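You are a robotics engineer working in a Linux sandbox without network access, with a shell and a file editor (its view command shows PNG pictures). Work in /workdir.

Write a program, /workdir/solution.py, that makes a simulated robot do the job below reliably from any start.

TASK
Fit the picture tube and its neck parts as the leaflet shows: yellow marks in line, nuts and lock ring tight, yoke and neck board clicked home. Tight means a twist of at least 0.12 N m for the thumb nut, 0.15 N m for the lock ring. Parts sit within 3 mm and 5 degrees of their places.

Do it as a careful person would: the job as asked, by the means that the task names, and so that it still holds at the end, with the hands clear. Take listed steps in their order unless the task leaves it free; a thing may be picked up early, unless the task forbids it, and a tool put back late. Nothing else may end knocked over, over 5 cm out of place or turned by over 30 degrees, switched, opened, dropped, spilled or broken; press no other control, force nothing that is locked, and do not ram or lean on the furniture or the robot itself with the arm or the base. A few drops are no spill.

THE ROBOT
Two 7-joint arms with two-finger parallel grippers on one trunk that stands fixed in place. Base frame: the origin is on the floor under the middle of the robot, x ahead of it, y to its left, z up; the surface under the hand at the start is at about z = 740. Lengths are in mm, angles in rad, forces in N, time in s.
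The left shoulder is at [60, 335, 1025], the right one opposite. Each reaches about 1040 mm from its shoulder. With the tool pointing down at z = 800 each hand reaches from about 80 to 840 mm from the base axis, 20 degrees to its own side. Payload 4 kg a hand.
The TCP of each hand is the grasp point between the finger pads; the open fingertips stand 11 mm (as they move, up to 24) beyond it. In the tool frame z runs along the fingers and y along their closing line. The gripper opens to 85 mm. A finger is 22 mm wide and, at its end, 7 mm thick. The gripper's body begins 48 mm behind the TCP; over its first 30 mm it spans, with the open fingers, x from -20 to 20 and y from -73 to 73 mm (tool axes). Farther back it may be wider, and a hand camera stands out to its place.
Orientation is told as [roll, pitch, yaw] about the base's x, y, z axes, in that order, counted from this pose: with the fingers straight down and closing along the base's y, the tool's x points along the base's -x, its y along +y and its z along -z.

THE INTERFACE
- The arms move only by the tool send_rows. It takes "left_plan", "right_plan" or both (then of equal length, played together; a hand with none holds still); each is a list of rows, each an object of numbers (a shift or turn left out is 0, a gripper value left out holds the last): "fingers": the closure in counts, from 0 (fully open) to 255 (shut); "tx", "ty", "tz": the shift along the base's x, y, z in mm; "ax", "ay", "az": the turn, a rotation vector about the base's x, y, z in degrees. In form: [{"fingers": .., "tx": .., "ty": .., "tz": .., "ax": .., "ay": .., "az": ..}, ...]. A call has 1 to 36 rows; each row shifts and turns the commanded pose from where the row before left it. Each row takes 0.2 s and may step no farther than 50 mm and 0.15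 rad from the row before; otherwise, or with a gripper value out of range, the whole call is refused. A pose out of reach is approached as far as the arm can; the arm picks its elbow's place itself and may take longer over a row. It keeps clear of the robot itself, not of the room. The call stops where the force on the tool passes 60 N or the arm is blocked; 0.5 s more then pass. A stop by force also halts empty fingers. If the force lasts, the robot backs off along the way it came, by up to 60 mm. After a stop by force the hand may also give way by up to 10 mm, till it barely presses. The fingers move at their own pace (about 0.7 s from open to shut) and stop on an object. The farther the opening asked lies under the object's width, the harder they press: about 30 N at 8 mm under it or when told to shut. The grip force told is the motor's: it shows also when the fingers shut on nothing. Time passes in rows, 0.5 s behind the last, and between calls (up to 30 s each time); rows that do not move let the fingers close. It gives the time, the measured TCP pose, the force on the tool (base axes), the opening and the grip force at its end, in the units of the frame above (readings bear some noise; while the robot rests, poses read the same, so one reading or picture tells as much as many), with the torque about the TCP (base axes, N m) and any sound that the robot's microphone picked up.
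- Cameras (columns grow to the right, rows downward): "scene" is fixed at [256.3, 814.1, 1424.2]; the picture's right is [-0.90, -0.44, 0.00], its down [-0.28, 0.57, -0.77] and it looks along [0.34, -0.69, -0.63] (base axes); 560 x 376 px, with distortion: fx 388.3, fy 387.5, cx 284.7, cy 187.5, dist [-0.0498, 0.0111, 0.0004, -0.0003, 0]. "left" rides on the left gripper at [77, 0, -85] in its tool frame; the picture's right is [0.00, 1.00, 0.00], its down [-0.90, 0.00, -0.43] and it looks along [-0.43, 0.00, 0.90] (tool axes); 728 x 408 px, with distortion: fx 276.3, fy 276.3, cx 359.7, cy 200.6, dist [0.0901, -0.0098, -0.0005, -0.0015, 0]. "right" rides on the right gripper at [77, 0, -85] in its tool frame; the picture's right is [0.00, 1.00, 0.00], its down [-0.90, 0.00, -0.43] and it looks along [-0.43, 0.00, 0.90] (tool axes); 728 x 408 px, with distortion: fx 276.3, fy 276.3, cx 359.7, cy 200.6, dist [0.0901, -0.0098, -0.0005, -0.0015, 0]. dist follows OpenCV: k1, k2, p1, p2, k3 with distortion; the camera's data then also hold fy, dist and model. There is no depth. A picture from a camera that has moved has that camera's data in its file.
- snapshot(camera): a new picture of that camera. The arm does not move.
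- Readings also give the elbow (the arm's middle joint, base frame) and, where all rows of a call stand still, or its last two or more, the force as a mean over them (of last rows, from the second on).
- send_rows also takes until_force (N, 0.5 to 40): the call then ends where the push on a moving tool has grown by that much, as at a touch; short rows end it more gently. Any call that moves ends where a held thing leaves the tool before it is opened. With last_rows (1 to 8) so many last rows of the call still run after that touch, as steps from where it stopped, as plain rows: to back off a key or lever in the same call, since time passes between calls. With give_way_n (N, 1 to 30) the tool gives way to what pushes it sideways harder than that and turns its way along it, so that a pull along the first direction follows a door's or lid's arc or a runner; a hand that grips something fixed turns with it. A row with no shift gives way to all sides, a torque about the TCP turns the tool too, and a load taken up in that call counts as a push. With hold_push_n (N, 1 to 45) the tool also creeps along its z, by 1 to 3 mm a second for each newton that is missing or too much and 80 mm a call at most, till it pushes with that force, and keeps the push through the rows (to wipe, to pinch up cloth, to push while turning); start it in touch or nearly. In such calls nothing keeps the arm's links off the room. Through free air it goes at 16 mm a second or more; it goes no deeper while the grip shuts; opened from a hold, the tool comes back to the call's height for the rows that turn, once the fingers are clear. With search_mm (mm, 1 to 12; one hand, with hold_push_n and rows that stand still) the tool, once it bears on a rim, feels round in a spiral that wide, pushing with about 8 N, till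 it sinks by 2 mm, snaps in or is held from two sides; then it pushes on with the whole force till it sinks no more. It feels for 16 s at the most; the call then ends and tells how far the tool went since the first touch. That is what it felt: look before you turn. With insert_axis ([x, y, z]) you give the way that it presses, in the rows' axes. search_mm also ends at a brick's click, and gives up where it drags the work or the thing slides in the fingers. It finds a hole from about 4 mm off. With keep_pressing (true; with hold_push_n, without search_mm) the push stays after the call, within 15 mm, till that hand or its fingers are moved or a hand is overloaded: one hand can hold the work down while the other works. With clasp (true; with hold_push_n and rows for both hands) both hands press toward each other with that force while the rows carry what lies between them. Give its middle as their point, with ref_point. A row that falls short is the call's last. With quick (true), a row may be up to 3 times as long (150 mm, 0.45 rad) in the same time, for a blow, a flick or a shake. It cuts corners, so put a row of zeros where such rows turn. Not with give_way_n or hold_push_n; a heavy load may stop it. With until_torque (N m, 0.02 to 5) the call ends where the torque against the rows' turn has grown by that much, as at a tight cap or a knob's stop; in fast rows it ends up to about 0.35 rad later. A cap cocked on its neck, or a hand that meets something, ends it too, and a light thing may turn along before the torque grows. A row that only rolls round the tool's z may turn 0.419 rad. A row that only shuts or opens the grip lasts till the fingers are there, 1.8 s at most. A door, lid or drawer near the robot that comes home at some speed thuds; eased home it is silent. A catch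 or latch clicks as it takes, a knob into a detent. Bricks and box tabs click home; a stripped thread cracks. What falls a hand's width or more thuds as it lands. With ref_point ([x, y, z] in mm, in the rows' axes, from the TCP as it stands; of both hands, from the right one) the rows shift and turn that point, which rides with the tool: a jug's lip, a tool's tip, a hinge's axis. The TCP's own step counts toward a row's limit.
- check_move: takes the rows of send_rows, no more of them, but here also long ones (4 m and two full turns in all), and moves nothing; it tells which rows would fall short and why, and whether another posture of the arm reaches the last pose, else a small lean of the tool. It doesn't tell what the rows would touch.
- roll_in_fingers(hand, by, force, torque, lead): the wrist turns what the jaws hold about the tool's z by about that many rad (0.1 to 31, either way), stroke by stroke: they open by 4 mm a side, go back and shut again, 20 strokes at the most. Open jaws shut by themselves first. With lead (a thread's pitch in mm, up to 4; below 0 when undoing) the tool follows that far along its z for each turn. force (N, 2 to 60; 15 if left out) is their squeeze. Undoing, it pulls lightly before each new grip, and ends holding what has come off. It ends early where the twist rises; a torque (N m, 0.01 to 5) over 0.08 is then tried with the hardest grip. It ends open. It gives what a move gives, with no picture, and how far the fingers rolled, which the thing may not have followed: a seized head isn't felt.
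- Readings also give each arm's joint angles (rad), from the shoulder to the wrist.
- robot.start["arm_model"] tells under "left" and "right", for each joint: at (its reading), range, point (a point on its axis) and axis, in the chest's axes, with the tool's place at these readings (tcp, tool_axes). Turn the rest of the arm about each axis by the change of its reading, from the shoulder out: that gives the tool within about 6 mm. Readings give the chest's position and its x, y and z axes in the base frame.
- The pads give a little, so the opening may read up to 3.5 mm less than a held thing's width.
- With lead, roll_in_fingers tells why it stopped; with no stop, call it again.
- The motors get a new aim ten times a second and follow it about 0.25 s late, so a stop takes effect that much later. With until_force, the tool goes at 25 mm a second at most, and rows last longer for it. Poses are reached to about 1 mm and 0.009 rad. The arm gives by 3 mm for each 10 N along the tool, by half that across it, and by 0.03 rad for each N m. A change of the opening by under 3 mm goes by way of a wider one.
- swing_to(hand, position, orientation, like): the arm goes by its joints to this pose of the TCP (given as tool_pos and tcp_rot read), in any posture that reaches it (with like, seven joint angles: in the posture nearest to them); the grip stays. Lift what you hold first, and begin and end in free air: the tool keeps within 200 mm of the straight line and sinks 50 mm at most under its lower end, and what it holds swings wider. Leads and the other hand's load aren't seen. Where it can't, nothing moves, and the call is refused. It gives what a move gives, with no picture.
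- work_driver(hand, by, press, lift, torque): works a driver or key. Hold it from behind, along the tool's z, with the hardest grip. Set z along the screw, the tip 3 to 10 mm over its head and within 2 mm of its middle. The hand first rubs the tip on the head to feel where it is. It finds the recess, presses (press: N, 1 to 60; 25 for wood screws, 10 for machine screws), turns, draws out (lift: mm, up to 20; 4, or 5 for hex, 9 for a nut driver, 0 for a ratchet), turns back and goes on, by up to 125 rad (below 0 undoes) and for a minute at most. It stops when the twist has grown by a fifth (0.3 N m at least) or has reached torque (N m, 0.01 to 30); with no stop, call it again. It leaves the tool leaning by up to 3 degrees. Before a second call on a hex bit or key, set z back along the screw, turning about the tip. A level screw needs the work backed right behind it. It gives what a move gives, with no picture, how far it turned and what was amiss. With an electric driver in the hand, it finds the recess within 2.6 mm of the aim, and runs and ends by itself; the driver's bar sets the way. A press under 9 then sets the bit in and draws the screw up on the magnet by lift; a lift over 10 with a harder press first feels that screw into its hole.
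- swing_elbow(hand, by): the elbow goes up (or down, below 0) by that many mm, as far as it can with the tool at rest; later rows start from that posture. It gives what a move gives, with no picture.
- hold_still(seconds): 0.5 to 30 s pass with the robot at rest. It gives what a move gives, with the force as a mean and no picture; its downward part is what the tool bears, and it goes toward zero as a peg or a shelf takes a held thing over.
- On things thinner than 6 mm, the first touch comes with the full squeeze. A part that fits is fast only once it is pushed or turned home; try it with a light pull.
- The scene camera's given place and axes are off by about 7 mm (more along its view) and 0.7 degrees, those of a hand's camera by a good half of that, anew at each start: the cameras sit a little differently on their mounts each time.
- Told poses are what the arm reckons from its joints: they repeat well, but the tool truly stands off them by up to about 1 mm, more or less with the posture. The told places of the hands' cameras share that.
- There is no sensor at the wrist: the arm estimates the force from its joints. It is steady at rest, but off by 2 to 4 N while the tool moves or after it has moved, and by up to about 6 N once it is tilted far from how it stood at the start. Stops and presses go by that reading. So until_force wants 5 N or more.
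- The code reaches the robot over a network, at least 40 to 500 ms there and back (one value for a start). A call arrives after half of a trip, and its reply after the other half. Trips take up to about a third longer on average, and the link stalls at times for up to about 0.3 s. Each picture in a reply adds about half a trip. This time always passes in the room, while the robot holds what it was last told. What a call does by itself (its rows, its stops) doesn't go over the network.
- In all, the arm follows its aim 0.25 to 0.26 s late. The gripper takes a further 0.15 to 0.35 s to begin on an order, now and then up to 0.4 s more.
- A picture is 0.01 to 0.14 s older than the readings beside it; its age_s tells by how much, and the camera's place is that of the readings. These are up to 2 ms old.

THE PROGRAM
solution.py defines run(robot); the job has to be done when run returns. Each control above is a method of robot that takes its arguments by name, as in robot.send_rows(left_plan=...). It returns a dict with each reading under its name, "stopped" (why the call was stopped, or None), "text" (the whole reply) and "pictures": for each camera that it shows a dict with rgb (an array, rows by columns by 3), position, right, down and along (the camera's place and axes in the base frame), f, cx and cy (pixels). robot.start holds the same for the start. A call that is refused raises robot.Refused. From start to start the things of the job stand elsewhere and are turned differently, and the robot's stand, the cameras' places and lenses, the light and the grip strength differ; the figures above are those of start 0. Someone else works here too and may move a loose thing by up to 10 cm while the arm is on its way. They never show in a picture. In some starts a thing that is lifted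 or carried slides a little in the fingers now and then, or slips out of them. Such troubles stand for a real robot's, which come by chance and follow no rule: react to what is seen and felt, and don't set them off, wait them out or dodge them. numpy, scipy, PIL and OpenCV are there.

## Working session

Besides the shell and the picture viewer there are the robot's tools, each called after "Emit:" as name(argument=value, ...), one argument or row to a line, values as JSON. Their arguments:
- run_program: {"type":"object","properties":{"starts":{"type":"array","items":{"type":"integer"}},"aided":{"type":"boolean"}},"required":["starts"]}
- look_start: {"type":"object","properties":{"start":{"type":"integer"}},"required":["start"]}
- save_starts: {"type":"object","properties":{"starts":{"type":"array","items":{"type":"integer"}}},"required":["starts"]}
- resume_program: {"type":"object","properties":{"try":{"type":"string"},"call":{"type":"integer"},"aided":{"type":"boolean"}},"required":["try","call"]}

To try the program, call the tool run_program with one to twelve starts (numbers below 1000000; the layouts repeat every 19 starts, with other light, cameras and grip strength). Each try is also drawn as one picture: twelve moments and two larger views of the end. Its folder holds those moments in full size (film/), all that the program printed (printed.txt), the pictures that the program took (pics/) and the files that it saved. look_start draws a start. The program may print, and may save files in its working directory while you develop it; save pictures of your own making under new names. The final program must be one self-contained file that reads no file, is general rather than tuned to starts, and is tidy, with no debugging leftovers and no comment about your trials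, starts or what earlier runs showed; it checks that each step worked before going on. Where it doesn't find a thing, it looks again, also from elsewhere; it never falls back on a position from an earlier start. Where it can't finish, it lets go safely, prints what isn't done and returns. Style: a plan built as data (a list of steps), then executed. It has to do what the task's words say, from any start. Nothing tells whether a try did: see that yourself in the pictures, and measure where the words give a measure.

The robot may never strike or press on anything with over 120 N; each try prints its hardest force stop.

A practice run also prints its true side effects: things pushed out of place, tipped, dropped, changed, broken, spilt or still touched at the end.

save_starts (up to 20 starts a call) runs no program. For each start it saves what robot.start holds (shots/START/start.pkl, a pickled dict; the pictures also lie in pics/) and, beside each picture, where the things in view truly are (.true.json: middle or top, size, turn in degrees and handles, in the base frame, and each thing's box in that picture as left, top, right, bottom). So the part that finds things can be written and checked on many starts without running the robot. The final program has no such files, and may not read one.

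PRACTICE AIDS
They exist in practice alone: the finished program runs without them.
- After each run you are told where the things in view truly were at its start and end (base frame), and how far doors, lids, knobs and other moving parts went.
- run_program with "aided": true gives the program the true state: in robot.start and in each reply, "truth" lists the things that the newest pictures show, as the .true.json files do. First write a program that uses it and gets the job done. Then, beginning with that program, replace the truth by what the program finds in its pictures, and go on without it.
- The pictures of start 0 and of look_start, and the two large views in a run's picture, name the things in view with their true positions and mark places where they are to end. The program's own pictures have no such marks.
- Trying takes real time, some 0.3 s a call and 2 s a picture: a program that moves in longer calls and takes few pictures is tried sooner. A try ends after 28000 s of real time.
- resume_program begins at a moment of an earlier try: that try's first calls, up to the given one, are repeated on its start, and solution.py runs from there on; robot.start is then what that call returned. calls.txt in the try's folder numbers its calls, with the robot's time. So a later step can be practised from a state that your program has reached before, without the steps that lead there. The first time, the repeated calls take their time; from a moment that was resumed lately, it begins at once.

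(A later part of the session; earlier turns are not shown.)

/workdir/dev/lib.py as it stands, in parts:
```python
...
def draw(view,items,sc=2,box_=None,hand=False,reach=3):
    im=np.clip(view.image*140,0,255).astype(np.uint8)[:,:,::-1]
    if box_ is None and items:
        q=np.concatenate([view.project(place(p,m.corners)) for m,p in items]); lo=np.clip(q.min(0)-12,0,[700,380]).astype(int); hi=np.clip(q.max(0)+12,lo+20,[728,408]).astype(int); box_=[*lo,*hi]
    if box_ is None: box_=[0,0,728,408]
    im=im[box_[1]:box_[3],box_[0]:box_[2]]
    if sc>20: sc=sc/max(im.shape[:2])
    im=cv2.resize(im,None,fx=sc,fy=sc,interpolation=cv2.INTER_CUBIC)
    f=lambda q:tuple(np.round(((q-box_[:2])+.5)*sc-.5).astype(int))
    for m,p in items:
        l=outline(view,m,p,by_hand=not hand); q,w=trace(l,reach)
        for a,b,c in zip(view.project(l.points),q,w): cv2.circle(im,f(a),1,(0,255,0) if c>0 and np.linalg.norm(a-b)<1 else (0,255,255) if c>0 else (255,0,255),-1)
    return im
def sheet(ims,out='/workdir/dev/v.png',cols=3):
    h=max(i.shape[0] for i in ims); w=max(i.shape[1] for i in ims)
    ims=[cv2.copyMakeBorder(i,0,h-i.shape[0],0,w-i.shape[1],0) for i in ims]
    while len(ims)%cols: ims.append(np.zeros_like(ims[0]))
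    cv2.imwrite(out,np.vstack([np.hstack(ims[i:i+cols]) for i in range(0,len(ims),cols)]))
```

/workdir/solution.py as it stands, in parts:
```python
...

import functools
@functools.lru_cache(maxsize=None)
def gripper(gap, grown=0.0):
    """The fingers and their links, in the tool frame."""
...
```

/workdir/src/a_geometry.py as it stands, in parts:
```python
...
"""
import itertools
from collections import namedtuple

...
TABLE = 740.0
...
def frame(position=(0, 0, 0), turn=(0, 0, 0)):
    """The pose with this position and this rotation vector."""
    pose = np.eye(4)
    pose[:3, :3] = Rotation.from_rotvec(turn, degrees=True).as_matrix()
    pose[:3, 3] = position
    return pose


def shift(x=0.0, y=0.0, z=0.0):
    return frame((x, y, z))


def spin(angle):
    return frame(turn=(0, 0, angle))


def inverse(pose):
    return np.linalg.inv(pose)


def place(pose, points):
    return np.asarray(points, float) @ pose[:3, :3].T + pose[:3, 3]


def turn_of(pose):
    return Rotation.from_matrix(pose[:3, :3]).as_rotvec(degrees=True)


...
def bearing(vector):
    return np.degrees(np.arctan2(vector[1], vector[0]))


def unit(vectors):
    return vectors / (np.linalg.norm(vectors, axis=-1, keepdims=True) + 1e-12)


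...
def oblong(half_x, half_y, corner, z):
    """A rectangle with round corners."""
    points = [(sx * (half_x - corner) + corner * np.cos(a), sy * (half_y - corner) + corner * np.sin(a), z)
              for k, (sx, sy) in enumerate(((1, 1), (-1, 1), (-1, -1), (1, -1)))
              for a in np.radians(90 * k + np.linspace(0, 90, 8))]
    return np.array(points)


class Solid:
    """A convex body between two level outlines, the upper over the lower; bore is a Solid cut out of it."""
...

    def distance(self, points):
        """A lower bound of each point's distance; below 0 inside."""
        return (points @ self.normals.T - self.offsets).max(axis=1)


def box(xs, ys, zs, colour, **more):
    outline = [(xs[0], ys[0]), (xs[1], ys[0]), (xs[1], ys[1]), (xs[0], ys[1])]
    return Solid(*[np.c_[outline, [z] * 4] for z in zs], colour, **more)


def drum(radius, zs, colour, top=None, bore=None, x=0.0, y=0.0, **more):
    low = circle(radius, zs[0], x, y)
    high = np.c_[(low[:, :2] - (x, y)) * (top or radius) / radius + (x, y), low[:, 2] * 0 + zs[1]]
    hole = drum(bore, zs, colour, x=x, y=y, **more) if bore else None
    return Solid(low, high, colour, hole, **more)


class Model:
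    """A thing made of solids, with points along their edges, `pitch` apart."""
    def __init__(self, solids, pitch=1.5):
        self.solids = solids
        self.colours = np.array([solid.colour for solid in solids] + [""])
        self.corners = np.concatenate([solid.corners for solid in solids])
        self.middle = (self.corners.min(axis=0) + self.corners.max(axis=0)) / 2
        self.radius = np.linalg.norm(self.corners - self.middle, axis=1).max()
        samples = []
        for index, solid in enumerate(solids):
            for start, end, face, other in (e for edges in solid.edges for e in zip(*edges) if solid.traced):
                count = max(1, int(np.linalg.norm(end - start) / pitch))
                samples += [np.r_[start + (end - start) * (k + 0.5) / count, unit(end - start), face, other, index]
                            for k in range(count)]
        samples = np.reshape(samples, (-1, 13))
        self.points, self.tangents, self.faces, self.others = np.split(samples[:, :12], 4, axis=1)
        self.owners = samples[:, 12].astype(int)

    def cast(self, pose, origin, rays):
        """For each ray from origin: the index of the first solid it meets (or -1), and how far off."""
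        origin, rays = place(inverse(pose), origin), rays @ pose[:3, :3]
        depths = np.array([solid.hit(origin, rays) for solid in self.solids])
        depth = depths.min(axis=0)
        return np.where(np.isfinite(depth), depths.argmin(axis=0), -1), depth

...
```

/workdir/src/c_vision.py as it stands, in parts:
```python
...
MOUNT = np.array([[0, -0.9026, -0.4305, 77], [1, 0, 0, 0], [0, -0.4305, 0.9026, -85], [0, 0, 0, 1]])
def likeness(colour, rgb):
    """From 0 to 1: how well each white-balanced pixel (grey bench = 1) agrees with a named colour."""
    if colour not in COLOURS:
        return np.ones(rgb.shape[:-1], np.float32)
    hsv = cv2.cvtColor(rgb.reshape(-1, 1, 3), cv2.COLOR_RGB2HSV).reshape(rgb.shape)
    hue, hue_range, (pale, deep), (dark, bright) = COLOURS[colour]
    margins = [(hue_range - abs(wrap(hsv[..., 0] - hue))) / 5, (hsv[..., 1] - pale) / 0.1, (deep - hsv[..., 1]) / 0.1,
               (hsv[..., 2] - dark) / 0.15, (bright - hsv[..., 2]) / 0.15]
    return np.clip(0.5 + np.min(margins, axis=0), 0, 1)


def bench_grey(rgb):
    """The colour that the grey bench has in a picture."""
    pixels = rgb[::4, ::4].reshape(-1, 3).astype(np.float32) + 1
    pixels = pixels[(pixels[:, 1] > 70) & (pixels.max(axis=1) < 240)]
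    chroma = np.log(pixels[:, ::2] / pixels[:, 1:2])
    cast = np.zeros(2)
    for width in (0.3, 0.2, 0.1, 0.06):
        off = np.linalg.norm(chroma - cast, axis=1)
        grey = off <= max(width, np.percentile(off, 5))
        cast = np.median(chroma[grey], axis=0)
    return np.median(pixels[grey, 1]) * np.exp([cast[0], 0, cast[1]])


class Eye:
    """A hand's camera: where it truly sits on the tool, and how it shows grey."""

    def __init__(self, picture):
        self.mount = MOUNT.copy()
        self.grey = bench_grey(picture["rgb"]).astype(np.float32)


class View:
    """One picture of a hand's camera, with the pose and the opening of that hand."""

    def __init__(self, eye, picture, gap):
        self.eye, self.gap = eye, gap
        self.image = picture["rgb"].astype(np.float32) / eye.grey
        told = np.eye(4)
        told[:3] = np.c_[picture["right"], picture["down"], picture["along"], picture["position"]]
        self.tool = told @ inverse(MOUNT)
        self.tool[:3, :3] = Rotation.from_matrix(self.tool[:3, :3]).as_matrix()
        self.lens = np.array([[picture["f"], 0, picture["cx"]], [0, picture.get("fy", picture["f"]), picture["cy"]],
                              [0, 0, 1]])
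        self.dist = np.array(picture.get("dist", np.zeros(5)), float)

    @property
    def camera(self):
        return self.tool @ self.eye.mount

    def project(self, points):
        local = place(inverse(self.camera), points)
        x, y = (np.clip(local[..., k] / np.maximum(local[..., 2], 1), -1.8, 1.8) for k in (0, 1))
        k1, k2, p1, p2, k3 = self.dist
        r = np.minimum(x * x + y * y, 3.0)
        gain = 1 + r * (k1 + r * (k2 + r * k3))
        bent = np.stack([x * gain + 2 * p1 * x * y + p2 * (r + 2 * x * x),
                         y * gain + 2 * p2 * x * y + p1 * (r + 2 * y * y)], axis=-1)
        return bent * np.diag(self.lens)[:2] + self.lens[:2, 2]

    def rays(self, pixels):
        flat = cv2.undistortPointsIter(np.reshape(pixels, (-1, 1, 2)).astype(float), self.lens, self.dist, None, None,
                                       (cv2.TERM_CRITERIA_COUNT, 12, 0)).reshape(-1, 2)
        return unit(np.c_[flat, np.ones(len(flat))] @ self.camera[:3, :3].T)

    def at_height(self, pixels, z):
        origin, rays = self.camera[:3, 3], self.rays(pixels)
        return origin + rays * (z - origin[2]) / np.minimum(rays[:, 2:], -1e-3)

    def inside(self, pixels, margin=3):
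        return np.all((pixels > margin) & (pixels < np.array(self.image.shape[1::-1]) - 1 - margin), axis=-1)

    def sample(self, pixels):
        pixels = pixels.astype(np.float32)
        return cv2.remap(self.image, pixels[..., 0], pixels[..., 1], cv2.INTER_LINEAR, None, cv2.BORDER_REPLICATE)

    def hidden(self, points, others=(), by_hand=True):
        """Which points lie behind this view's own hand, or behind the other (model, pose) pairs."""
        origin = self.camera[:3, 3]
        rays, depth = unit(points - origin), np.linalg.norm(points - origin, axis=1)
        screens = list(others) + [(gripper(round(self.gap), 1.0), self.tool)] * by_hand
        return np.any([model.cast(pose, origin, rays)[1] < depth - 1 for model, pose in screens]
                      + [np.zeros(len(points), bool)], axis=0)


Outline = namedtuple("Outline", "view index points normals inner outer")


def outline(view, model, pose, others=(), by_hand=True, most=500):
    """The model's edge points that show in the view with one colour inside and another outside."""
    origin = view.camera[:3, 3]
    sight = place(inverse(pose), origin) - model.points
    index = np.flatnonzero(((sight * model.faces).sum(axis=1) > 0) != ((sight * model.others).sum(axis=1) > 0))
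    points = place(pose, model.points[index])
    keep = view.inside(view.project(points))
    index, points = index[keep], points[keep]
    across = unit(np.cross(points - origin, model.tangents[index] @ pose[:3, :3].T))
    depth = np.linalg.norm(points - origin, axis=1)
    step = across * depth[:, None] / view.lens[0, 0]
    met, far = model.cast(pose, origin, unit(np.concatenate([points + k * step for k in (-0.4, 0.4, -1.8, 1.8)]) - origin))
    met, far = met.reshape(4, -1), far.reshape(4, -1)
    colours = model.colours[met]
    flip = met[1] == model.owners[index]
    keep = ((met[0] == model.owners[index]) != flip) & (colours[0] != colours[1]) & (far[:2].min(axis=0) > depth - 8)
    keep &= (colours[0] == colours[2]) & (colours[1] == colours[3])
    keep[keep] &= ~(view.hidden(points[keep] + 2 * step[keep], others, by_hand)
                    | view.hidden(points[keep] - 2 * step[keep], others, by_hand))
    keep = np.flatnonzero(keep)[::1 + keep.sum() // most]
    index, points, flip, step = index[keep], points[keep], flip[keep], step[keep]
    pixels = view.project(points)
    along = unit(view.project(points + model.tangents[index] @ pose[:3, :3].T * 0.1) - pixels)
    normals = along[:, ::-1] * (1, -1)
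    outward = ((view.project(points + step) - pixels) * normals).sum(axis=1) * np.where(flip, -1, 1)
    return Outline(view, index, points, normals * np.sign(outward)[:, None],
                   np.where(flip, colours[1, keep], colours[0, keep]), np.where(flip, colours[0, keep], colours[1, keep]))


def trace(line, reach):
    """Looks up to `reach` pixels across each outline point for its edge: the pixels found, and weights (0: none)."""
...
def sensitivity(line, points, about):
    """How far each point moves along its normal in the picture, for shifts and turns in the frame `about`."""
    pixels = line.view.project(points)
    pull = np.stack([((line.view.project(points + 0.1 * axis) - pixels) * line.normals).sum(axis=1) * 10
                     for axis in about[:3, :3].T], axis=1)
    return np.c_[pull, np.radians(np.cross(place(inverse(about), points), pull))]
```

View /workdir/dev/v.png

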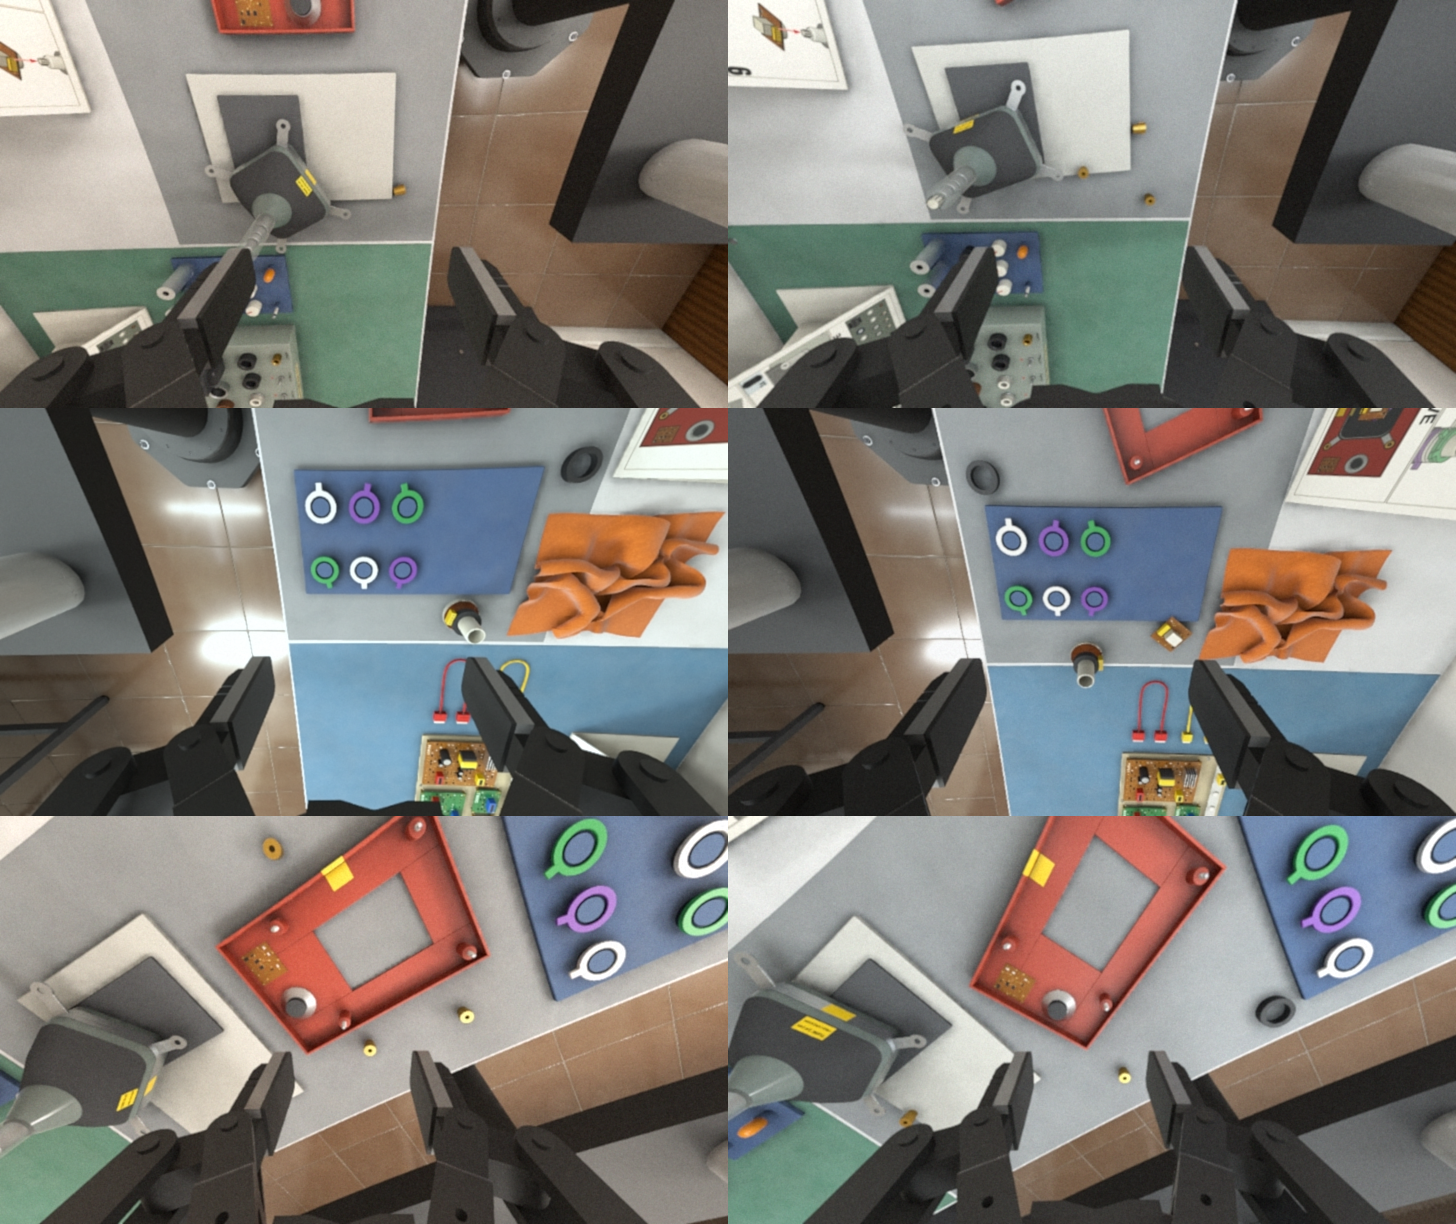

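```bash
cd /workdir; cat > src/b_models.py <<'EOF'


# ---------------------------------------------------------------------------------------------------- models

# Hue and its range, then the bounds of saturation and of brightness (the grey bench has 1).
COLOURS = {
    "red": (5, 12, (0.3, 2), (0.15, 9)),
    "copper": (18, 14, (0.45, 2), (0.15, 9)),
    "brown": (27, 14, (0.3, 2), (0.2, 9)),
    "brass": (42, 13, (0.35, 2), (0.15, 9)),
    "yellow": (53, 11, (0.45, 2), (0.6, 9)),
    "green": (130, 25, (0.35, 2), (0.3, 9)),
    "blue": (215, 25, (0.25, 2), (0.1, 9)),
    "purple": (282, 25, (0.3, 2), (0.3, 9)),
    "white": (0, 360, (-1, 0.27), (0.8, 9)),
    "metal": (0, 360, (-1, 0.25), (0.5, 9)),
    "glass": (0, 360, (-1, 0.3), (0.35, 1.5)),
    "black": (0, 360, (-1, 0.35), (-1, 0.68)),
    "hole": (0, 360, (-1, 2), (-1, 0.55)),
}
BENCH_LIKE = ("white", "metal", "glass")
STUDS = [(80, 64), (-80, -64), (80, -64), (-80, 64)]


def front_model():
    (back, ahead), side, wall, floor = (-100, 149.7), 81.85, 19.7, 3.9
    solids = [box((122 - 17, 143), (-62, -16), (floor, 5.5), "brown", traced=False),
              drum(22, (floor, 13), "metal", top=13, x=122, y=28, traced=False),
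              drum(12, (13, 21), "black", x=122, y=28, traced=False),
              box((-12, 12), (-side, -61.9), (floor, floor + 0.3), "yellow"),
              box((-12, 12), (-side - 0.3, -side + 2.8), (7.8, wall + 0.3), "yellow")]
    for xs, ys, top in (((back, ahead), (-side, 2.5 - side), wall), ((back, ahead), (side - 2.5, side), wall),
                        ((back, back + 2.5), (-side, side), wall), ((ahead - 2.5, ahead), (-side, side), wall),
                        ((back, ahead), (-side, -42.4), floor), ((back, ahead), (42.4, side), floor),
                        ((back, -55.25), (-side, side), floor), ((55.25, ahead), (-side, side), floor)):
        solids.append(box(xs, ys, (0, top), "red"))
    for x, y in STUDS:
        solids += [drum(7, (floor, 26.5), "red", x=x, y=y), drum(2.45, (26.5, 37.2), "metal", x=x, y=y),
                   drum(2.45, (37.2, 39.2), "metal", top=1.5, x=x, y=y)]
    return Model(solids, 3)


def tube_model():
    solids = [Solid(oblong(63.5, 50.7, 18.2, 0), oblong(64.5, 51.7, 18.2, 11.9), "glass", traced=False),
              Solid(oblong(65.3, 52.5, 19, 11.9), oblong(65.3, 52.5, 19, 27.5), "metal"),
              Solid(oblong(64.5, 51.7, 18.2, 27.5), oblong(61.95, 49.4, 19.8, 37.8), "glass"),
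              Solid(oblong(61.95, 49.4, 19.8, 37.8), oblong(50, 41.9, 26, 56), "black"),
              Solid(oblong(50, 41.9, 26, 56), oblong(26.05, 26.05, 26.04, 77.7), "black"),
              drum(26.04, (77.7, 103.1), "glass", top=11.8), drum(11, (103.1, 176), "clear", traced=False),
              drum(6, (176, 184), "clear", traced=False), drum(4.4, (184, 184.4), "white"),
              box((-12, 12), (-52.8, -51.7), (12.4, 27), "yellow"),
              box((-13, 13), (-8.04, 8.04), (-0.5, 0.2), "yellow", at=frame((0, -46.17, 47), (69.7, 0, 0)))]
    for x, y in STUDS:
        at = shift(x, y) @ spin(bearing((x, 1.128 * y)))
        solids += [drum(8.8, (21.1, 22.7), "metal", bore=3.75, at=at),
                   box((-32, -5), (-6.8, 6.8), (21.1, 22.7), "metal", at=at)]
    return Model(solids, 2.5)


def ring_model(colour):
    return Model([drum(21.04, (0, 4), colour, bore=14.6), box((19, 29.9), (-3.74, 3.74), (0, 4), colour)], 1.2)


FRONT, TUBE = front_model(), tube_model()
NUT = Model([drum(6.74, (0, 7.7), "brass"), drum(8.15, (7.7, 17.9), "brass"), drum(2.83, (-0.05, 17.95), "hole")], 1)
YOKE = Model([drum(29.06, (0, 8.5), "white"), drum(28.4, (8.5, 24.9), "copper", top=22.7),
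              drum(22.66, (24.9, 36.1), "black"), drum(14, (36.1, 73.6), "white", bore=11.6),
              box((-10.8, 10.8), (-28.9, -18), (20.3, 33.8), "yellow")])
LOCK = Model([drum(20.2, (0, 11.8), "black", bore=14.55)], 1.2)
BOARD = Model([drum(13, (0, 11.6), "white"), box((-25, 25), (-25, 25), (11.6, 13.2), "brown"),
               box((-8.85, 8.85), (-9.9, 11.9), (13.2, 27.7), "white"),
               box((-10.95, 10.95), (-24, -16.3), (13.2, 20.9), "yellow")])


def finger_tip(gap):
    """How far the fingertips stand beyond the TCP at this opening."""
    return 24.3 - 57.15 + np.sqrt(57.15 ** 2 - (gap / 2 - 6.2) ** 2)


def slab(outline, span, colour, at, **more):
    return Solid(*[np.c_[outline, [z] * len(outline)] for z in span], colour, at=at, **more)


@functools.lru_cache(maxsize=None)
def gripper(gap):
    """The fingers, their links, the gripper's body and the camera, in the tool frame."""
    half, tip = gap / 2 + 0.13, finger_tip(gap)
    elbow = np.array([55.4, -63.5]) + np.array([6.7, -23.8]) * (gap / 85) ** 0.9
    pad = [(-10.9, tip - 37.3), (10.9, tip - 37.3), (10.9, tip - 3), (8.9, tip), (-8.9, tip), (-10.9, tip - 3)]
    inner = [(half + 2, tip - 37), (8, -72), (20, -82), (half + 17, tip - 46), (half + 12, tip - 37)]
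    outer = [(half + 7, tip - 36), (half + 7, tip - 50), elbow + (-6, -6), elbow + (6, -4), (half + 32, tip - 47)]
    solids = []
    for side in (spin(0), spin(180)):
        across, along = side @ frame(turn=(90, 0, 0)), side @ spin(90) @ frame(turn=(90, 0, 0))
        solids += [slab(pad, (-half - 1.65, -half), "black", across), slab(pad, (-half - 6.75, -half - 1.65), "metal", across),
                   slab([(half + 6.75, tip - 5), (half + 6.75, tip - 40), (half + 16, tip - 40), (half + 11, tip - 5)],
                        (-7.5, 7.5), "black", along, traced=False),
                   slab(inner, (-19.5, 19.5), "black", along, traced=False),
                   slab(outer, (-13.5, 13.5), "black", along, traced=False)]
    return Model(solids + [box((-20, 20), (-38, 38), (-100, -48), "black", traced=False)], 1)
EOF
python3 - <<'EOF'
s=open('src/a_geometry.py').read()
s=s.replace("import itertools\n","import functools\nimport itertools\n")
open('src/a_geometry.py','w').write(s)
s=open('src/c_vision.py').read()
s=s.replace("gripper(round(self.gap), 1.0)","gripper(round(self.gap))")
s=s.replace("def outline(view, model, pose, others=(), by_hand=True, most=500):","def outline(view, model, pose, others=(), by_hand=True, most=300, clear=1.8):")
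s=s.replace("(-0.4, 0.4, -1.8, 1.8)","(-0.4, 0.4, -clear, clear)")
open('src/c_vision.py','w').write(s)
EOF
cat > dev/data.py <<'EOF'
exec(open('/workdir/dev/lib.py').read())
def load(path):
    d=pickle.load(open(path,'rb')); eyes={h:Eye(d['start']['pictures'][h]) for h in('left','right')}
    vs=[]
    for v in d['views']:
        w=View(eyes[v['side']],v['picture'],v['gap']); w.tag=v['tag']; w.side=v['side']; w.raw=v['picture']['rgb']; vs.append(w)
    T={}
    for tr in [d['start']['truth']]+[v['truth'] for v in d['views']]:
        for t in (tr['things'] if isinstance(tr,dict) else tr): T[t['name'],tuple(t['centre'])]=t
    return eyes,vs,list(T.values())
SETS=sorted(glob.glob('/workdir/runs/01[45]_start*/survey.pkl'))
EOF
cat > dev/t1.py <<'EOF'
exec(open('/workdir/dev/data.py').read())
for p in SETS[:8]:
    eyes,vs,T=load(p); print(p[14:26],eyes['left'].grey,eyes['right'].grey)
    f=[t for t in T if 'front' in t['name']][0]; F=frame((*f['centre'][:2],740),(0,0,f['yaw']))@shift(-25)
    pts=place(F,[(x,y,0) for x in(-20,0,20) for y in(-15,0,15)]); o=''
    for v in vs:
        q=v.project(pts); k=v.inside(q)&~v.hidden(pts)
        if k.any(): c=np.median(v.sample(q[None])[0][k],0); g=bench_grey(v.raw)/v.eye.grey; o+=f' {v.side[0]}{c}/{g[1]:.2f}'
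    print('  ',o)
eyes,vs,T=load(SETS[6]); ims=[]
for k in (4,5,6):
    v=vs[k]; im=np.clip(v.image*140,0,255).astype(np.uint8)[:,:,::-1].copy()
    px=np.mgrid[0:408:4,0:728:4][::-1].reshape(2,-1).T; h,_=gripper(round(v.gap)).cast(v.tool,v.camera[:3,3],v.rays(px))
    for q in px[h>=0]: im[q[1],q[0]]=(0,255,0)
    ims.append(cv2.resize(im[200:],None,fx=1.6,fy=1.6))
sheet(ims,cols=1)
EOF
python3 dev/t1.py
```

```text
014_start0/s [163.72 153.   141.08] [155.65 144.   129.71]
    l[1.02 1.03 1.03]/0.98 l[1.04 1.04 1.05]/1.01 l[1.1  1.11 1.12]/1.01 l[1.02 1.03 1.04]/0.96 l[0.62 0.61 0.6 ]/0.90 r[1.07 1.08 1.09]/1.00 r[1.02 1.03 1.03]/1.01 r[1.02 1.02 1.03]/0.96 r[0.92 0.92 0.93]/0.91
014_start1/s [148.84 144.   138.62] [125.71 132.   132.  ]
    l[1.02 1.01 1.02]/0.95 l[1.17 1.17 1.17]/1.15 l[1.04 1.04 1.04]/1.03 l[1.11 1.11 1.12]/1.08 r[1.01 1.01 1.  ]/0.96 r[1.05 1.04 1.04]/1.04 r[1.14 1.13 1.13]/1.14 r[1.12 1.13 1.12]/1.08
014_start3/s [133.79 135.   133.97] [166.89 169.   169.  ]
    l[1.02 1.02 1.02]/1.01 l[0.95 0.95 0.95]/0.97 l[1.03 1.03 1.04]/0.95 l[0.99 0.99 0.99]/1.01 l[0.99 1.01 1.01]/0.94 r[0.98 0.98 0.98]/0.91 r[0.97 0.98 0.98]/0.91 r[0.92 0.92 0.92]/0.89 r[1.01 1.01 1.01]/0.91
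014_start7/s [158.02 156.   151.97] [162.93 141.   127.1 ]
    l[1.09 1.12 1.13]/1.06 l[1.08 1.1  1.11]/1.08 l[1.1  1.12 1.13]/1.02 l[0.95 0.96 0.96]/0.93 l[1.09 1.1  1.12]/0.94 r[1.01 1.01 1.01]/0.99 r[1.04 1.05 1.05]/1.01 r[1.06 1.07 1.07]/0.99 r[0.98 0.98 0.98]/0.94
015_start11/ [147.19 151.   151.  ] [140.32 145.   145.  ]
    l[1.13 1.12 1.13]/1.10 l[1.04 1.04 1.04]/1.07 l[1.13 1.13 1.14]/1.13 l[1.05 1.05 1.05]/1.10 r[0.94 0.94 0.94]/0.99 r[0.98 0.98 0.98]/1.06 r[0.98 0.99 0.99]/1.06 r[0.97 0.97 0.97]/1.08
015_start12/ [141.   141.   139.97] [134.79 138.   138.  ]
    l[1.01 1.01 1.02]/1.09 l[1.06 1.06 1.07]/1.06 l[1.   0.99 1.01]/0.99 l[0.95 0.95 0.96]/0.87 l[0.94 0.94 0.95]/0.85 r[1.11 1.11 1.1 ]/1.12 r[1.23 1.23 1.23]/1.16 r[0.98 0.98 0.99]/0.95
015_start13/ [157.96 156.   152.29] [154. 154. 151.]
    l[1.14 1.14 1.15]/1.06 l[0.98 0.98 1.  ]/0.98 l[0.97 0.97 0.96]/0.99 l[0.93 0.94 0.94]/0.88 l[0.95 0.95 0.95]/0.99 r[0.96 0.97 0.97]/0.97 r[1.03 1.03 1.03]/1.03 r[0.92 0.92 0.93]/0.94
015_start16/ [158.3 162.  162. ] [124.41 156.   178.42]
    l[0.95 0.96 0.96]/0.96 l[0.96 0.96 0.96]/0.86 l[0.93 0.94 0.94]/0.83 r[1.39 1.08 0.93]/1.06 r[1.35 1.05 0.9 ]/0.92 r[1.35 1.06 0.91]/1.00 r[1.34 1.05 0.9 ]/0.95 r[1.25 0.97 0.84]/0.94
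```

View /workdir/dev/v.png

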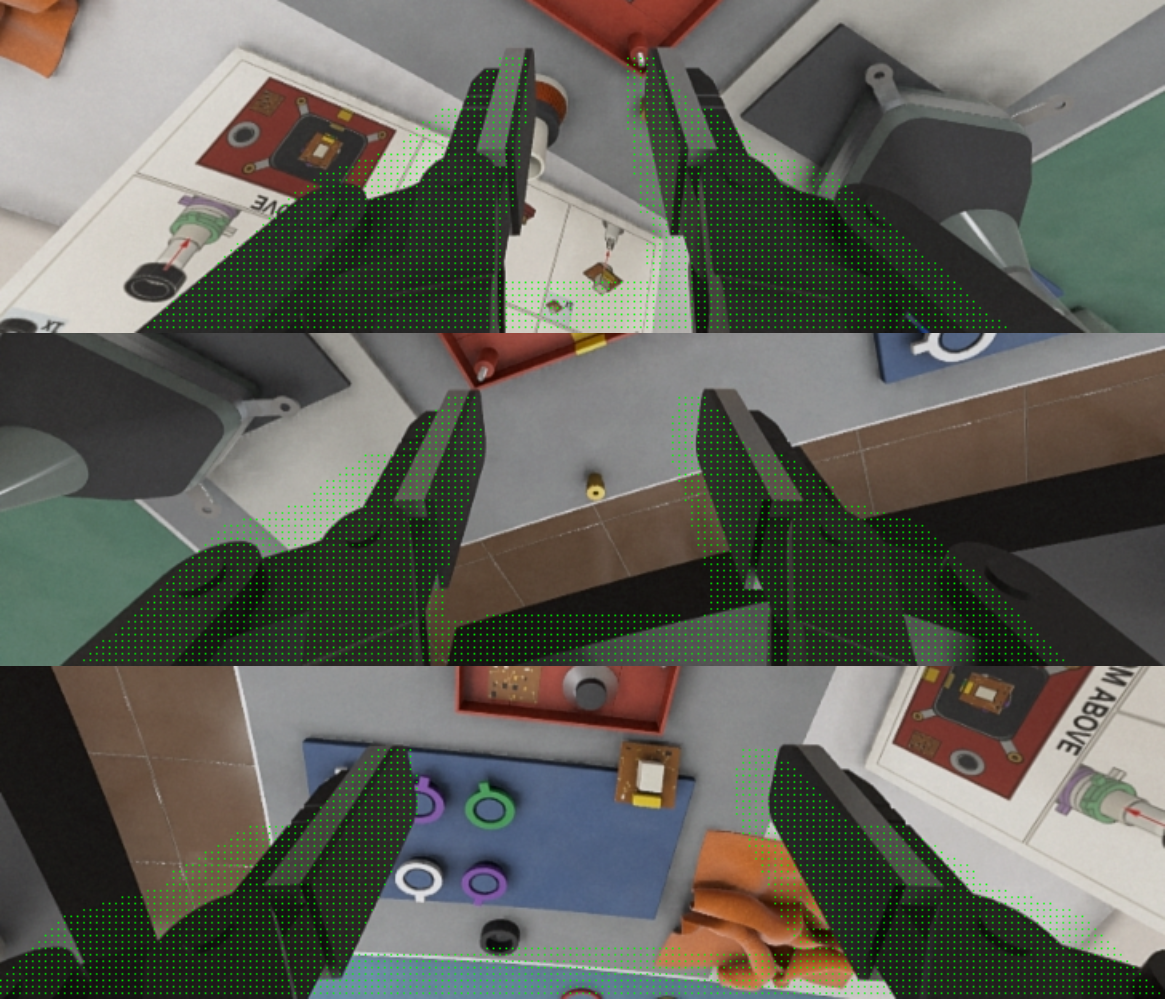

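```bash
cd /workdir; python3 - <<'EOF'
s=open('src/a_geometry.py').read()
s=s.replace("""        self.owners = samples[:, 12].astype(int)
""","""        self.owners = samples[:, 12].astype(int)
        self.targets = np.concatenate([solid.filling(max(12, 150 // len(solids))) for solid in solids])
""")
s=s.replace("""    def distance(self, points):
        \"\"\"A lower bound""","""    def filling(self, count):
        \"\"\"Points spread through the solid.\"\"\"
        low, high = np.split(self.corners, 2)
        around, up, out = (np.arange(1, count + 1)[:, None] * (0.8192, 0.6710, 0.5497) % 1).T
        index, part = np.divmod(around * len(low), 1)
        rim = [ring[index.astype(int)] * (1 - part[:, None]) + np.roll(ring, -1, 0)[index.astype(int)] * part[:, None]
               for ring in (low, high)]
        hollow = 0 if self.bore is None else self.bore.radius / self.radius
        out = 0.95 * np.sqrt(hollow + (1 - hollow) * out)[:, None]
        low, high = (ring.mean(axis=0) + (edge - ring.mean(axis=0)) * out for ring, edge in zip((low, high), rim))
        return low + (high - low) * (0.05 + 0.9 * up[:, None])

    def distance(self, points):
        \"\"\"A lower bound""")
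open('src/a_geometry.py','w').write(s)

s=open('src/c_vision.py').read()
a=s.index("def bench_grey"); b=s.index("    @property\n    def camera")
s=s[:a]+'''class Eye:
    """A hand's camera: where it truly sits on the tool, and how it shows the grey bench."""

    def __init__(self):
        self.mount = MOUNT.copy()
        self.grey = np.full(3, 150, np.float32)

    def balance(self, views):
        bench = np.array(list(itertools.product(range(450, 750, 6), range(-260, 260, 6), [TABLE])), float)
        spots = [(view, view.project(bench)) for view in views]
        pixels = np.concatenate([view.sample(at[view.shows(at)][None])[0] for view, at in spots]) * self.grey + 1
        pixels = pixels[(pixels[:, 1] > 70) & (pixels.max(axis=1) < 240)]
        chroma = np.log(pixels[:, ::2] / pixels[:, 1:2])
        cast = np.zeros(2)
        for width in (0.25, 0.15, 0.1, 0.06):
            off = np.linalg.norm(chroma - cast, axis=1)
            grey = off <= max(width, np.percentile(off, 5))
            cast = np.median(chroma[grey], axis=0)
        self.grey = (np.median(pixels[grey, 1]) * np.exp([cast[0], 0, cast[1]])).astype(np.float32)


class View:
    """One picture of a hand's camera, with the pose and the opening of that hand."""

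    def __init__(self, eye, picture, gap):
        self.eye, self.gap = eye, gap
        self.image = picture["rgb"].astype(np.float32)
        told = np.eye(4)
        told[:3] = np.c_[picture["right"], picture["down"], picture["along"], picture["position"]]
        self.tool = told @ inverse(MOUNT)
        self.tool[:3, :3] = Rotation.from_matrix(self.tool[:3, :3]).as_matrix()
        self.lens = np.array([[picture["f"], 0, picture["cx"]], [0, picture.get("fy", picture["f"]), picture["cy"]],
                              [0, 0, 1]])
        self.dist = np.array(picture.get("dist", np.zeros(5)), float)

'''+s[b:]
a=s.index("    def at_height"); b=s.index("Outline = ")
s=s[:a]+'''    def inside(self, pixels, margin=3):
        return np.all((pixels > margin) & (pixels < np.array(self.image.shape[1::-1]) - 1 - margin), axis=-1)

    @functools.cached_property
    def clear_of_hand(self):
        pixels = np.dstack(np.meshgrid(*[np.arange(4, size + 8, 8) for size in self.image.shape[1::-1]]))
        met, _ = gripper(round(self.gap)).cast(self.tool, self.camera[:3, 3], self.rays(pixels))
        return cv2.erode((met < 0).reshape(pixels.shape[:2]).astype(np.uint8), np.ones((3, 3))) > 0

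    def shows(self, pixels):
        """Which pixels lie in the picture and clear of the hand."""
        inside = self.inside(pixels)
        cell = np.where(inside[..., None], pixels // 8, 0).astype(int)
        return inside & self.clear_of_hand[cell[..., 1], cell[..., 0]]

    def sample(self, pixels):
        """The white-balanced colours at a table of pixels."""
        if not pixels.size:
            return np.zeros((*pixels.shape[:2], 3), np.float32)
        return cv2.remap(self.image, pixels.astype(np.float32), None, cv2.INTER_LINEAR, None,
                         cv2.BORDER_REPLICATE) / self.eye.grey

    def hidden(self, points, others=(), by_hand=True):
        """Which points lie behind this view's own hand, or behind the other (model, pose) pairs."""
        origin = self.camera[:3, 3]
        rays, depth = unit(points - origin), np.linalg.norm(points - origin, axis=1)
        screens = list(others) + [(gripper(round(self.gap)), self.tool)] * by_hand
        return np.any([model.cast(pose, origin, rays)[1] < depth - 1 for model, pose in screens]
                      + [np.zeros(len(points), bool)], axis=0)


'''+s[b:]
s=s.replace("""    if colour not in COLOURS:
        return np.ones""","""    if colour not in COLOURS or not rgb.size:
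        return np.ones""")
s+='''

def misses(line, reach):
    """How far each traced edge lies from its outline point, in pixels, and its weight."""
    found, weight = trace(line, reach)
    miss = ((found - line.view.project(line.points)) * line.normals).sum(axis=1)
    return miss, weight * np.clip(1 - (miss / (0.8 * reach + 0.4)) ** 2, 0, 1) ** 2


def nudged(pose, about, step):
    """The pose after a step (shift and turn) in the frame `about`."""
    return about @ frame(step[:3], step[3:]) @ inverse(about) @ pose


Sighting = namedtuple("Sighting", "pose edges count spread")


def fit(model, pose, views, slack, others=(), reaches=(6, 4, 3, 2, 2), guess=None):
    """Fits the model's outline to the views.

    slack is how far the pose may plausibly be from the guess: along x, y, z and about them, at the model's origin.
    Returns the pose, the share and the number of outline points that lie on an edge, and the pose's spread.
    """
    guess = pose if guess is None else guess
    stiffness = 1 / np.square(np.asarray(slack, float))
    for reach in reaches:
        about = shift(*pose[:3, 3])
        lines = [outline(view, model, pose, others, clear=1.8 if reach < 4 else 0.4) for view in views]
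        normal = np.diag(stiffness)
        pull = stiffness * np.r_[guess[:3, 3] - pose[:3, 3], turn_of(guess @ inverse(pose))]
        on_edge = []
        for line in lines:
            miss, weight = misses(line, reach)
            slopes = sensitivity(line, line.points, about)
            on_edge += list((weight > 0) & (abs(miss) < 1.2))
            normal = normal + slopes.T @ (slopes * weight[:, None])
            pull = pull + slopes.T @ (weight * miss)
        pose = nudged(pose, about, np.linalg.solve(normal, pull))
    return Sighting(pose, np.sum(on_edge) / max(len(on_edge), 1), len(on_edge), np.sqrt(np.diag(np.linalg.inv(normal))))


def calibrate(eye, views, front, others):
    """Finds the camera's true place on the tool from its own fingers and from the front, seen from several sides."""
    stiffness = 1 / np.square([3, 3, 3, 0.5, 0.5, 0.5, 10, 10, 0.5, 0.1, 0.1, 3, 0.05, 0.05, 0.15, 0.05, 0.05, 0.05])
    fingers, total = np.eye(4), np.zeros(18)
    for reach in (16, 12, 8, 6, 4, 3, 2, 2):
        normal, pull = np.diag(stiffness), -stiffness * total
        for view in views:
            hand = view.tool @ fingers
            for column, about, line in ((6, front, outline(view, FRONT, front, others)),
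                                        (12, hand, outline(view, gripper(round(view.gap, 1)), hand, by_hand=False))):
                miss, weight = misses(line, reach if column == 12 else min(reach, 6))
                slopes = np.zeros((len(miss), 18))
                slopes[:, :6] = -sensitivity(line, line.points, view.camera)
                slopes[:, column:column + 6] = sensitivity(line, line.points, about)
                normal += slopes.T @ (slopes * weight[:, None]) / 4
                pull += slopes.T @ (weight * miss) / 4
        step = np.linalg.solve(normal, pull)
        total += step
        eye.mount, front, fingers = (pose @ frame(part[:3], part[3:])
                                     for pose, part in zip((eye.mount, front, fingers), step.reshape(3, 6)))
    return front, fingers
'''
open('src/c_vision.py','w').write(s)
s=open('dev/lib.py').read().replace("view.image*140","view.image/view.eye.grey*140"); open('dev/lib.py','w').write(s)
s=open('dev/data.py').read().replace("Eye(d['start']['pictures'][h])","Eye()").replace("    T={}","    for h in eyes: eyes[h].balance([v for v in vs if v.side==h and v.tag=='s'])\n    T={}"); open('dev/data.py','w').write(s)
EOF
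cat > dev/t2.py <<'EOF'
exec(open('/workdir/dev/data.py').read())
out={}
for p in SETS:
    eyes,vs,T=load(p); t0=time.time()
    f=[t for t in T if 'front' in t['name']][0]; F=frame((*f['centre'][:2],740),(0,0,f['yaw']))@shift(-25)
    t=[t for t in T if t['name']=='picture tube'][0]; P=frame((*t['centre'][:2],754),(0,0,t['yaw']))
    o=p[14:26]
    for h in eyes:
        V=[v for v in vs if v.side==h and v.tag[:3]=='cal']+[[v for v in vs if v.side==h and v.tag=='s'][-1]]
        F2,fi=calibrate(eyes[h],V,F,[(TUBE,P)])
        s=fit(FRONT,F2,V,(5,5,2,1,1,3),[(TUBE,P)],reaches=(2,))
        e=[fit(FRONT,F2,[v],(5,5,.01,.01,.01,3),[(TUBE,P)],reaches=(2,2)).pose[:2,3]-F2[:2,3] for v in V]
        print(o,h[0],eyes[h].grey.round(),eyes[h].mount[:3,3]-MOUNT[:3,3],turn_of(inverse(MOUNT)@eyes[h].mount),'F',F2[:3,3]-F[:3,3],'fing',fi[:3,3],'%.2f'%s.edges,'%.2f'%abs(np.array(e)).max(),'%.1fs'%(time.time()-t0))
        out[p,h]=eyes[h].mount
pickle.dump(out,open('/workdir/dev/mounts.pkl','wb'))
EOF
python3 dev/t2.py
```

```text
014_start0/s l [165. 154. 143.] [1.85 1.21 2.92] [ 0.03  0.01 -0.15] F [-0.48 -0.38 -0.11] fing [-0.    0.   -0.02] 0.90 0.12 1.0s
014_start0/s r [ 88.  97. 114.] [-0.76 -2.74  2.29] [-0.16 -0.07 -0.01] F [ 1.16 -1.    0.07] fing [0. 0. 0.] 0.79 0.08 1.8s
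014_start1/s l [158. 153. 148.] [3.85 0.17 3.09] [ 0.04  0.16 -0.26] F [1.26 1.4  0.52] fing [ 0.   -0.    0.04] 0.91 0.99 0.9s
014_start1/s r [125. 132. 132.] [ 2.01 -3.67 -3.84] [ 0.08  0.46 -0.43] F [1.16 0.38 0.12] fing [0.   0.01 0.02] 0.94 0.32 1.7s
014_start3/s l [139. 140. 139.] [-0.65 -1.24 -4.53] [-0.15 -0.06  0.37] F [ 0.56  0.97 -0.34] fing [ 0.   -0.   -0.02] 0.94 0.25 0.9s
014_start3/s r [156. 159. 159.] [-1.49 -0.99 -1.39] [0.1  0.23 0.1 ] F [-0.27  0.74  0.07] fing [0.   0.   0.01] 0.93 0.15 1.5s
014_start7/s l [165. 164. 162.] [-1.88  0.59  3.47] [ 0.37 -0.28 -0.24] F [-0.96 -0.17 -0.32] fing [ 0.   -0.   -0.04] 0.94 0.45 0.8s
014_start7/s r [157. 136. 123.] [-1.72  3.53  9.11] [0.24 0.04 0.09] F [0.65 0.61 0.2 ] fing [ 0. -0. -0.] 0.89 0.09 1.5s
015_start11/ l [165. 168. 168.] [ 3.99 -2.77 -6.51] [-0.32  0.74  0.1 ] F [-0.12  0.57  0.18] fing [ 0.   -0.    0.03] 0.91 0.41 0.8s
015_start11/ r [135. 140. 141.] [-1.41 -0.2   3.58] [-0.24  0.07 -0.4 ] F [ 0.31 -0.97  0.24] fing [-0.   -0.    0.01] 0.88 0.30 1.6s
015_start12/ l [139. 139. 139.] [-0.45 -1.37  1.17] [ 0.1  -0.08  0.1 ] F [ 0.46  0.54 -0.33] fing [ 0.   -0.   -0.03] 0.83 0.29 0.9s
015_start12/ r [129. 133. 133.] [-1.07  2.31  2.8 ] [-0.18  0.05 -0.46] F [ 0.35 -0.85  0.34] fing [ 0.   -0.    0.02] 0.90 0.55 1.6s
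015_start13/ l [157. 155. 152.] [-7.68 -3.12 11.08] [-0.28 -0.3   0.22] F [ 0.07  1.32 -1.13] fing [ 0.   -0.01 -0.13] 0.93 0.34 0.9s
015_start13/ r [142. 142. 140.] [-1.43  1.36  3.58] [-0.13 -0.01  0.12] F [-0.78  0.26  0.26] fing [ 0.   -0.    0.01] 0.96 0.25 1.6s
015_start16/ l [154. 157. 156.] [ 2.77 -5.15 -1.14] [-0.56  0.06  0.25] F [ 0.05 -0.82 -0.59] fing [-0.01  0.   -0.05] 0.93 0.45 0.7s
015_start16/ r [158. 153. 151.] [ 5.61  5.8  -4.5 ] [-0.28 -0.    0.26] F [0.46 1.53 0.18] fing [-0.   -0.01  0.03] 0.91 0.49 1.6s
015_start17/ l [177. 177. 169.] [ 4.83 -0.77  5.63] [-0.53  0.13  0.19] F [ 1.18  0.74 -0.06] fing [-0.    0.   -0.02] 0.94 0.25 0.8s
015_start17/ r [131. 132. 127.] [-2.28 -0.27  1.02] [-0.24  0.26 -0.15] F [-1.1  -0.14 -0.09] fing [-0.    0.   -0.01] 0.94 0.12 1.7s
015_start21/ l [170. 165. 164.] [-2.51 -1.96  0.89] [-0.1   0.15 -0.07] F [0.19 0.14 0.03] fing [-0.  0.  0.] 0.88 0.14 0.8s
015_start21/ r [152. 153. 152.] [-5.42 -5.91 10.19] [-0.07 -0.39 -0.22] F [-0.46  0.68  0.32] fing [-0.01  0.    0.  ] 0.93 0.17 1.6s
015_start22/ l [174. 169. 163.] [ 0.81  3.68 -1.73] [-0.23  0.1   0.35] F [-0.21  1.05  0.31] fing [-0.   -0.    0.03] 0.93 0.28 0.9s
015_start22/ r [143. 151. 152.] [ 3.23 -3.15 -4.63] [-0.16 -0.25 -0.14] F [ 0.82 -1.27  0.6 ] fing [-0.   -0.    0.07] 0.90 0.23 1.7s
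015_start24/ l [165. 165. 166.] [ 0.2  -0.39  9.4 ] [-0.36  0.07 -0.03] F [-0.45  0.36  0.02] fing [-0.01  0.   -0.02] 0.95 0.12 0.8s
015_start24/ r [147. 148. 155.] [ 1.51 -2.64 -1.69] [-0.24  0.19 -0.11] F [-0.81 -0.09  0.11] fing [-0.    0.    0.01] 0.94 0.21 1.6s
015_start25/ l [148. 153. 152.] [-0.87  1.49  5.85] [-0.29  0.07 -0.21] F [-0.81 -0.38 -0.36] fing [-0.    0.   -0.05] 0.95 0.05 0.8s
015_start25/ r [141. 136. 133.] [ 5.38 -0.66  2.64] [-0.39  0.06  0.35] F [-0.04  0.64  0.2 ] fing [-0.01 -0.    0.01] 0.89 0.22 1.6s
015_start26/ l [134. 138. 134.] [ 4.48 -2.9  -5.39] [-0.12 -0.04 -0.11] F [ 0.11 -0.51 -0.13] fing [-0.  0.  0.] 0.91 0.13 0.8s
015_start26/ r [109. 108. 102.] [ 1.84 -1.    4.81] [0.2  0.1  0.14] F [1.37 1.97 0.68] fing [-0.    0.    0.05] 0.85 0.18 1.6s
015_start27/ l [153. 150. 145.] [-0.61  1.6   6.82] [-0.48 -0.09 -0.29] F [-1.58 -0.5  -0.19] fing [-0.   -0.   -0.03] 0.92 0.09 0.8s
015_start27/ r [146. 149. 147.] [ 2.33 -0.83  5.4 ] [-0.23  0.06  0.29] F [-0.36  0.18  0.44] fing [0.   0.   0.03] 0.89 0.24 1.6s
015_start29/ l [141. 135. 125.] [-0.43  3.    4.2 ] [0.04 0.31 0.21] F [ 0.76 -0.6   0.02] fing [-0.01 -0.   -0.01] 0.93 0.29 0.8s
015_start29/ r [151. 150. 144.] [ 5.53 -0.53 -0.42] [-0.12  0.2   0.15] F [ 2.28 -1.04  0.41] fing [-0.01  0.    0.04] 0.90 0.22 1.6s
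```

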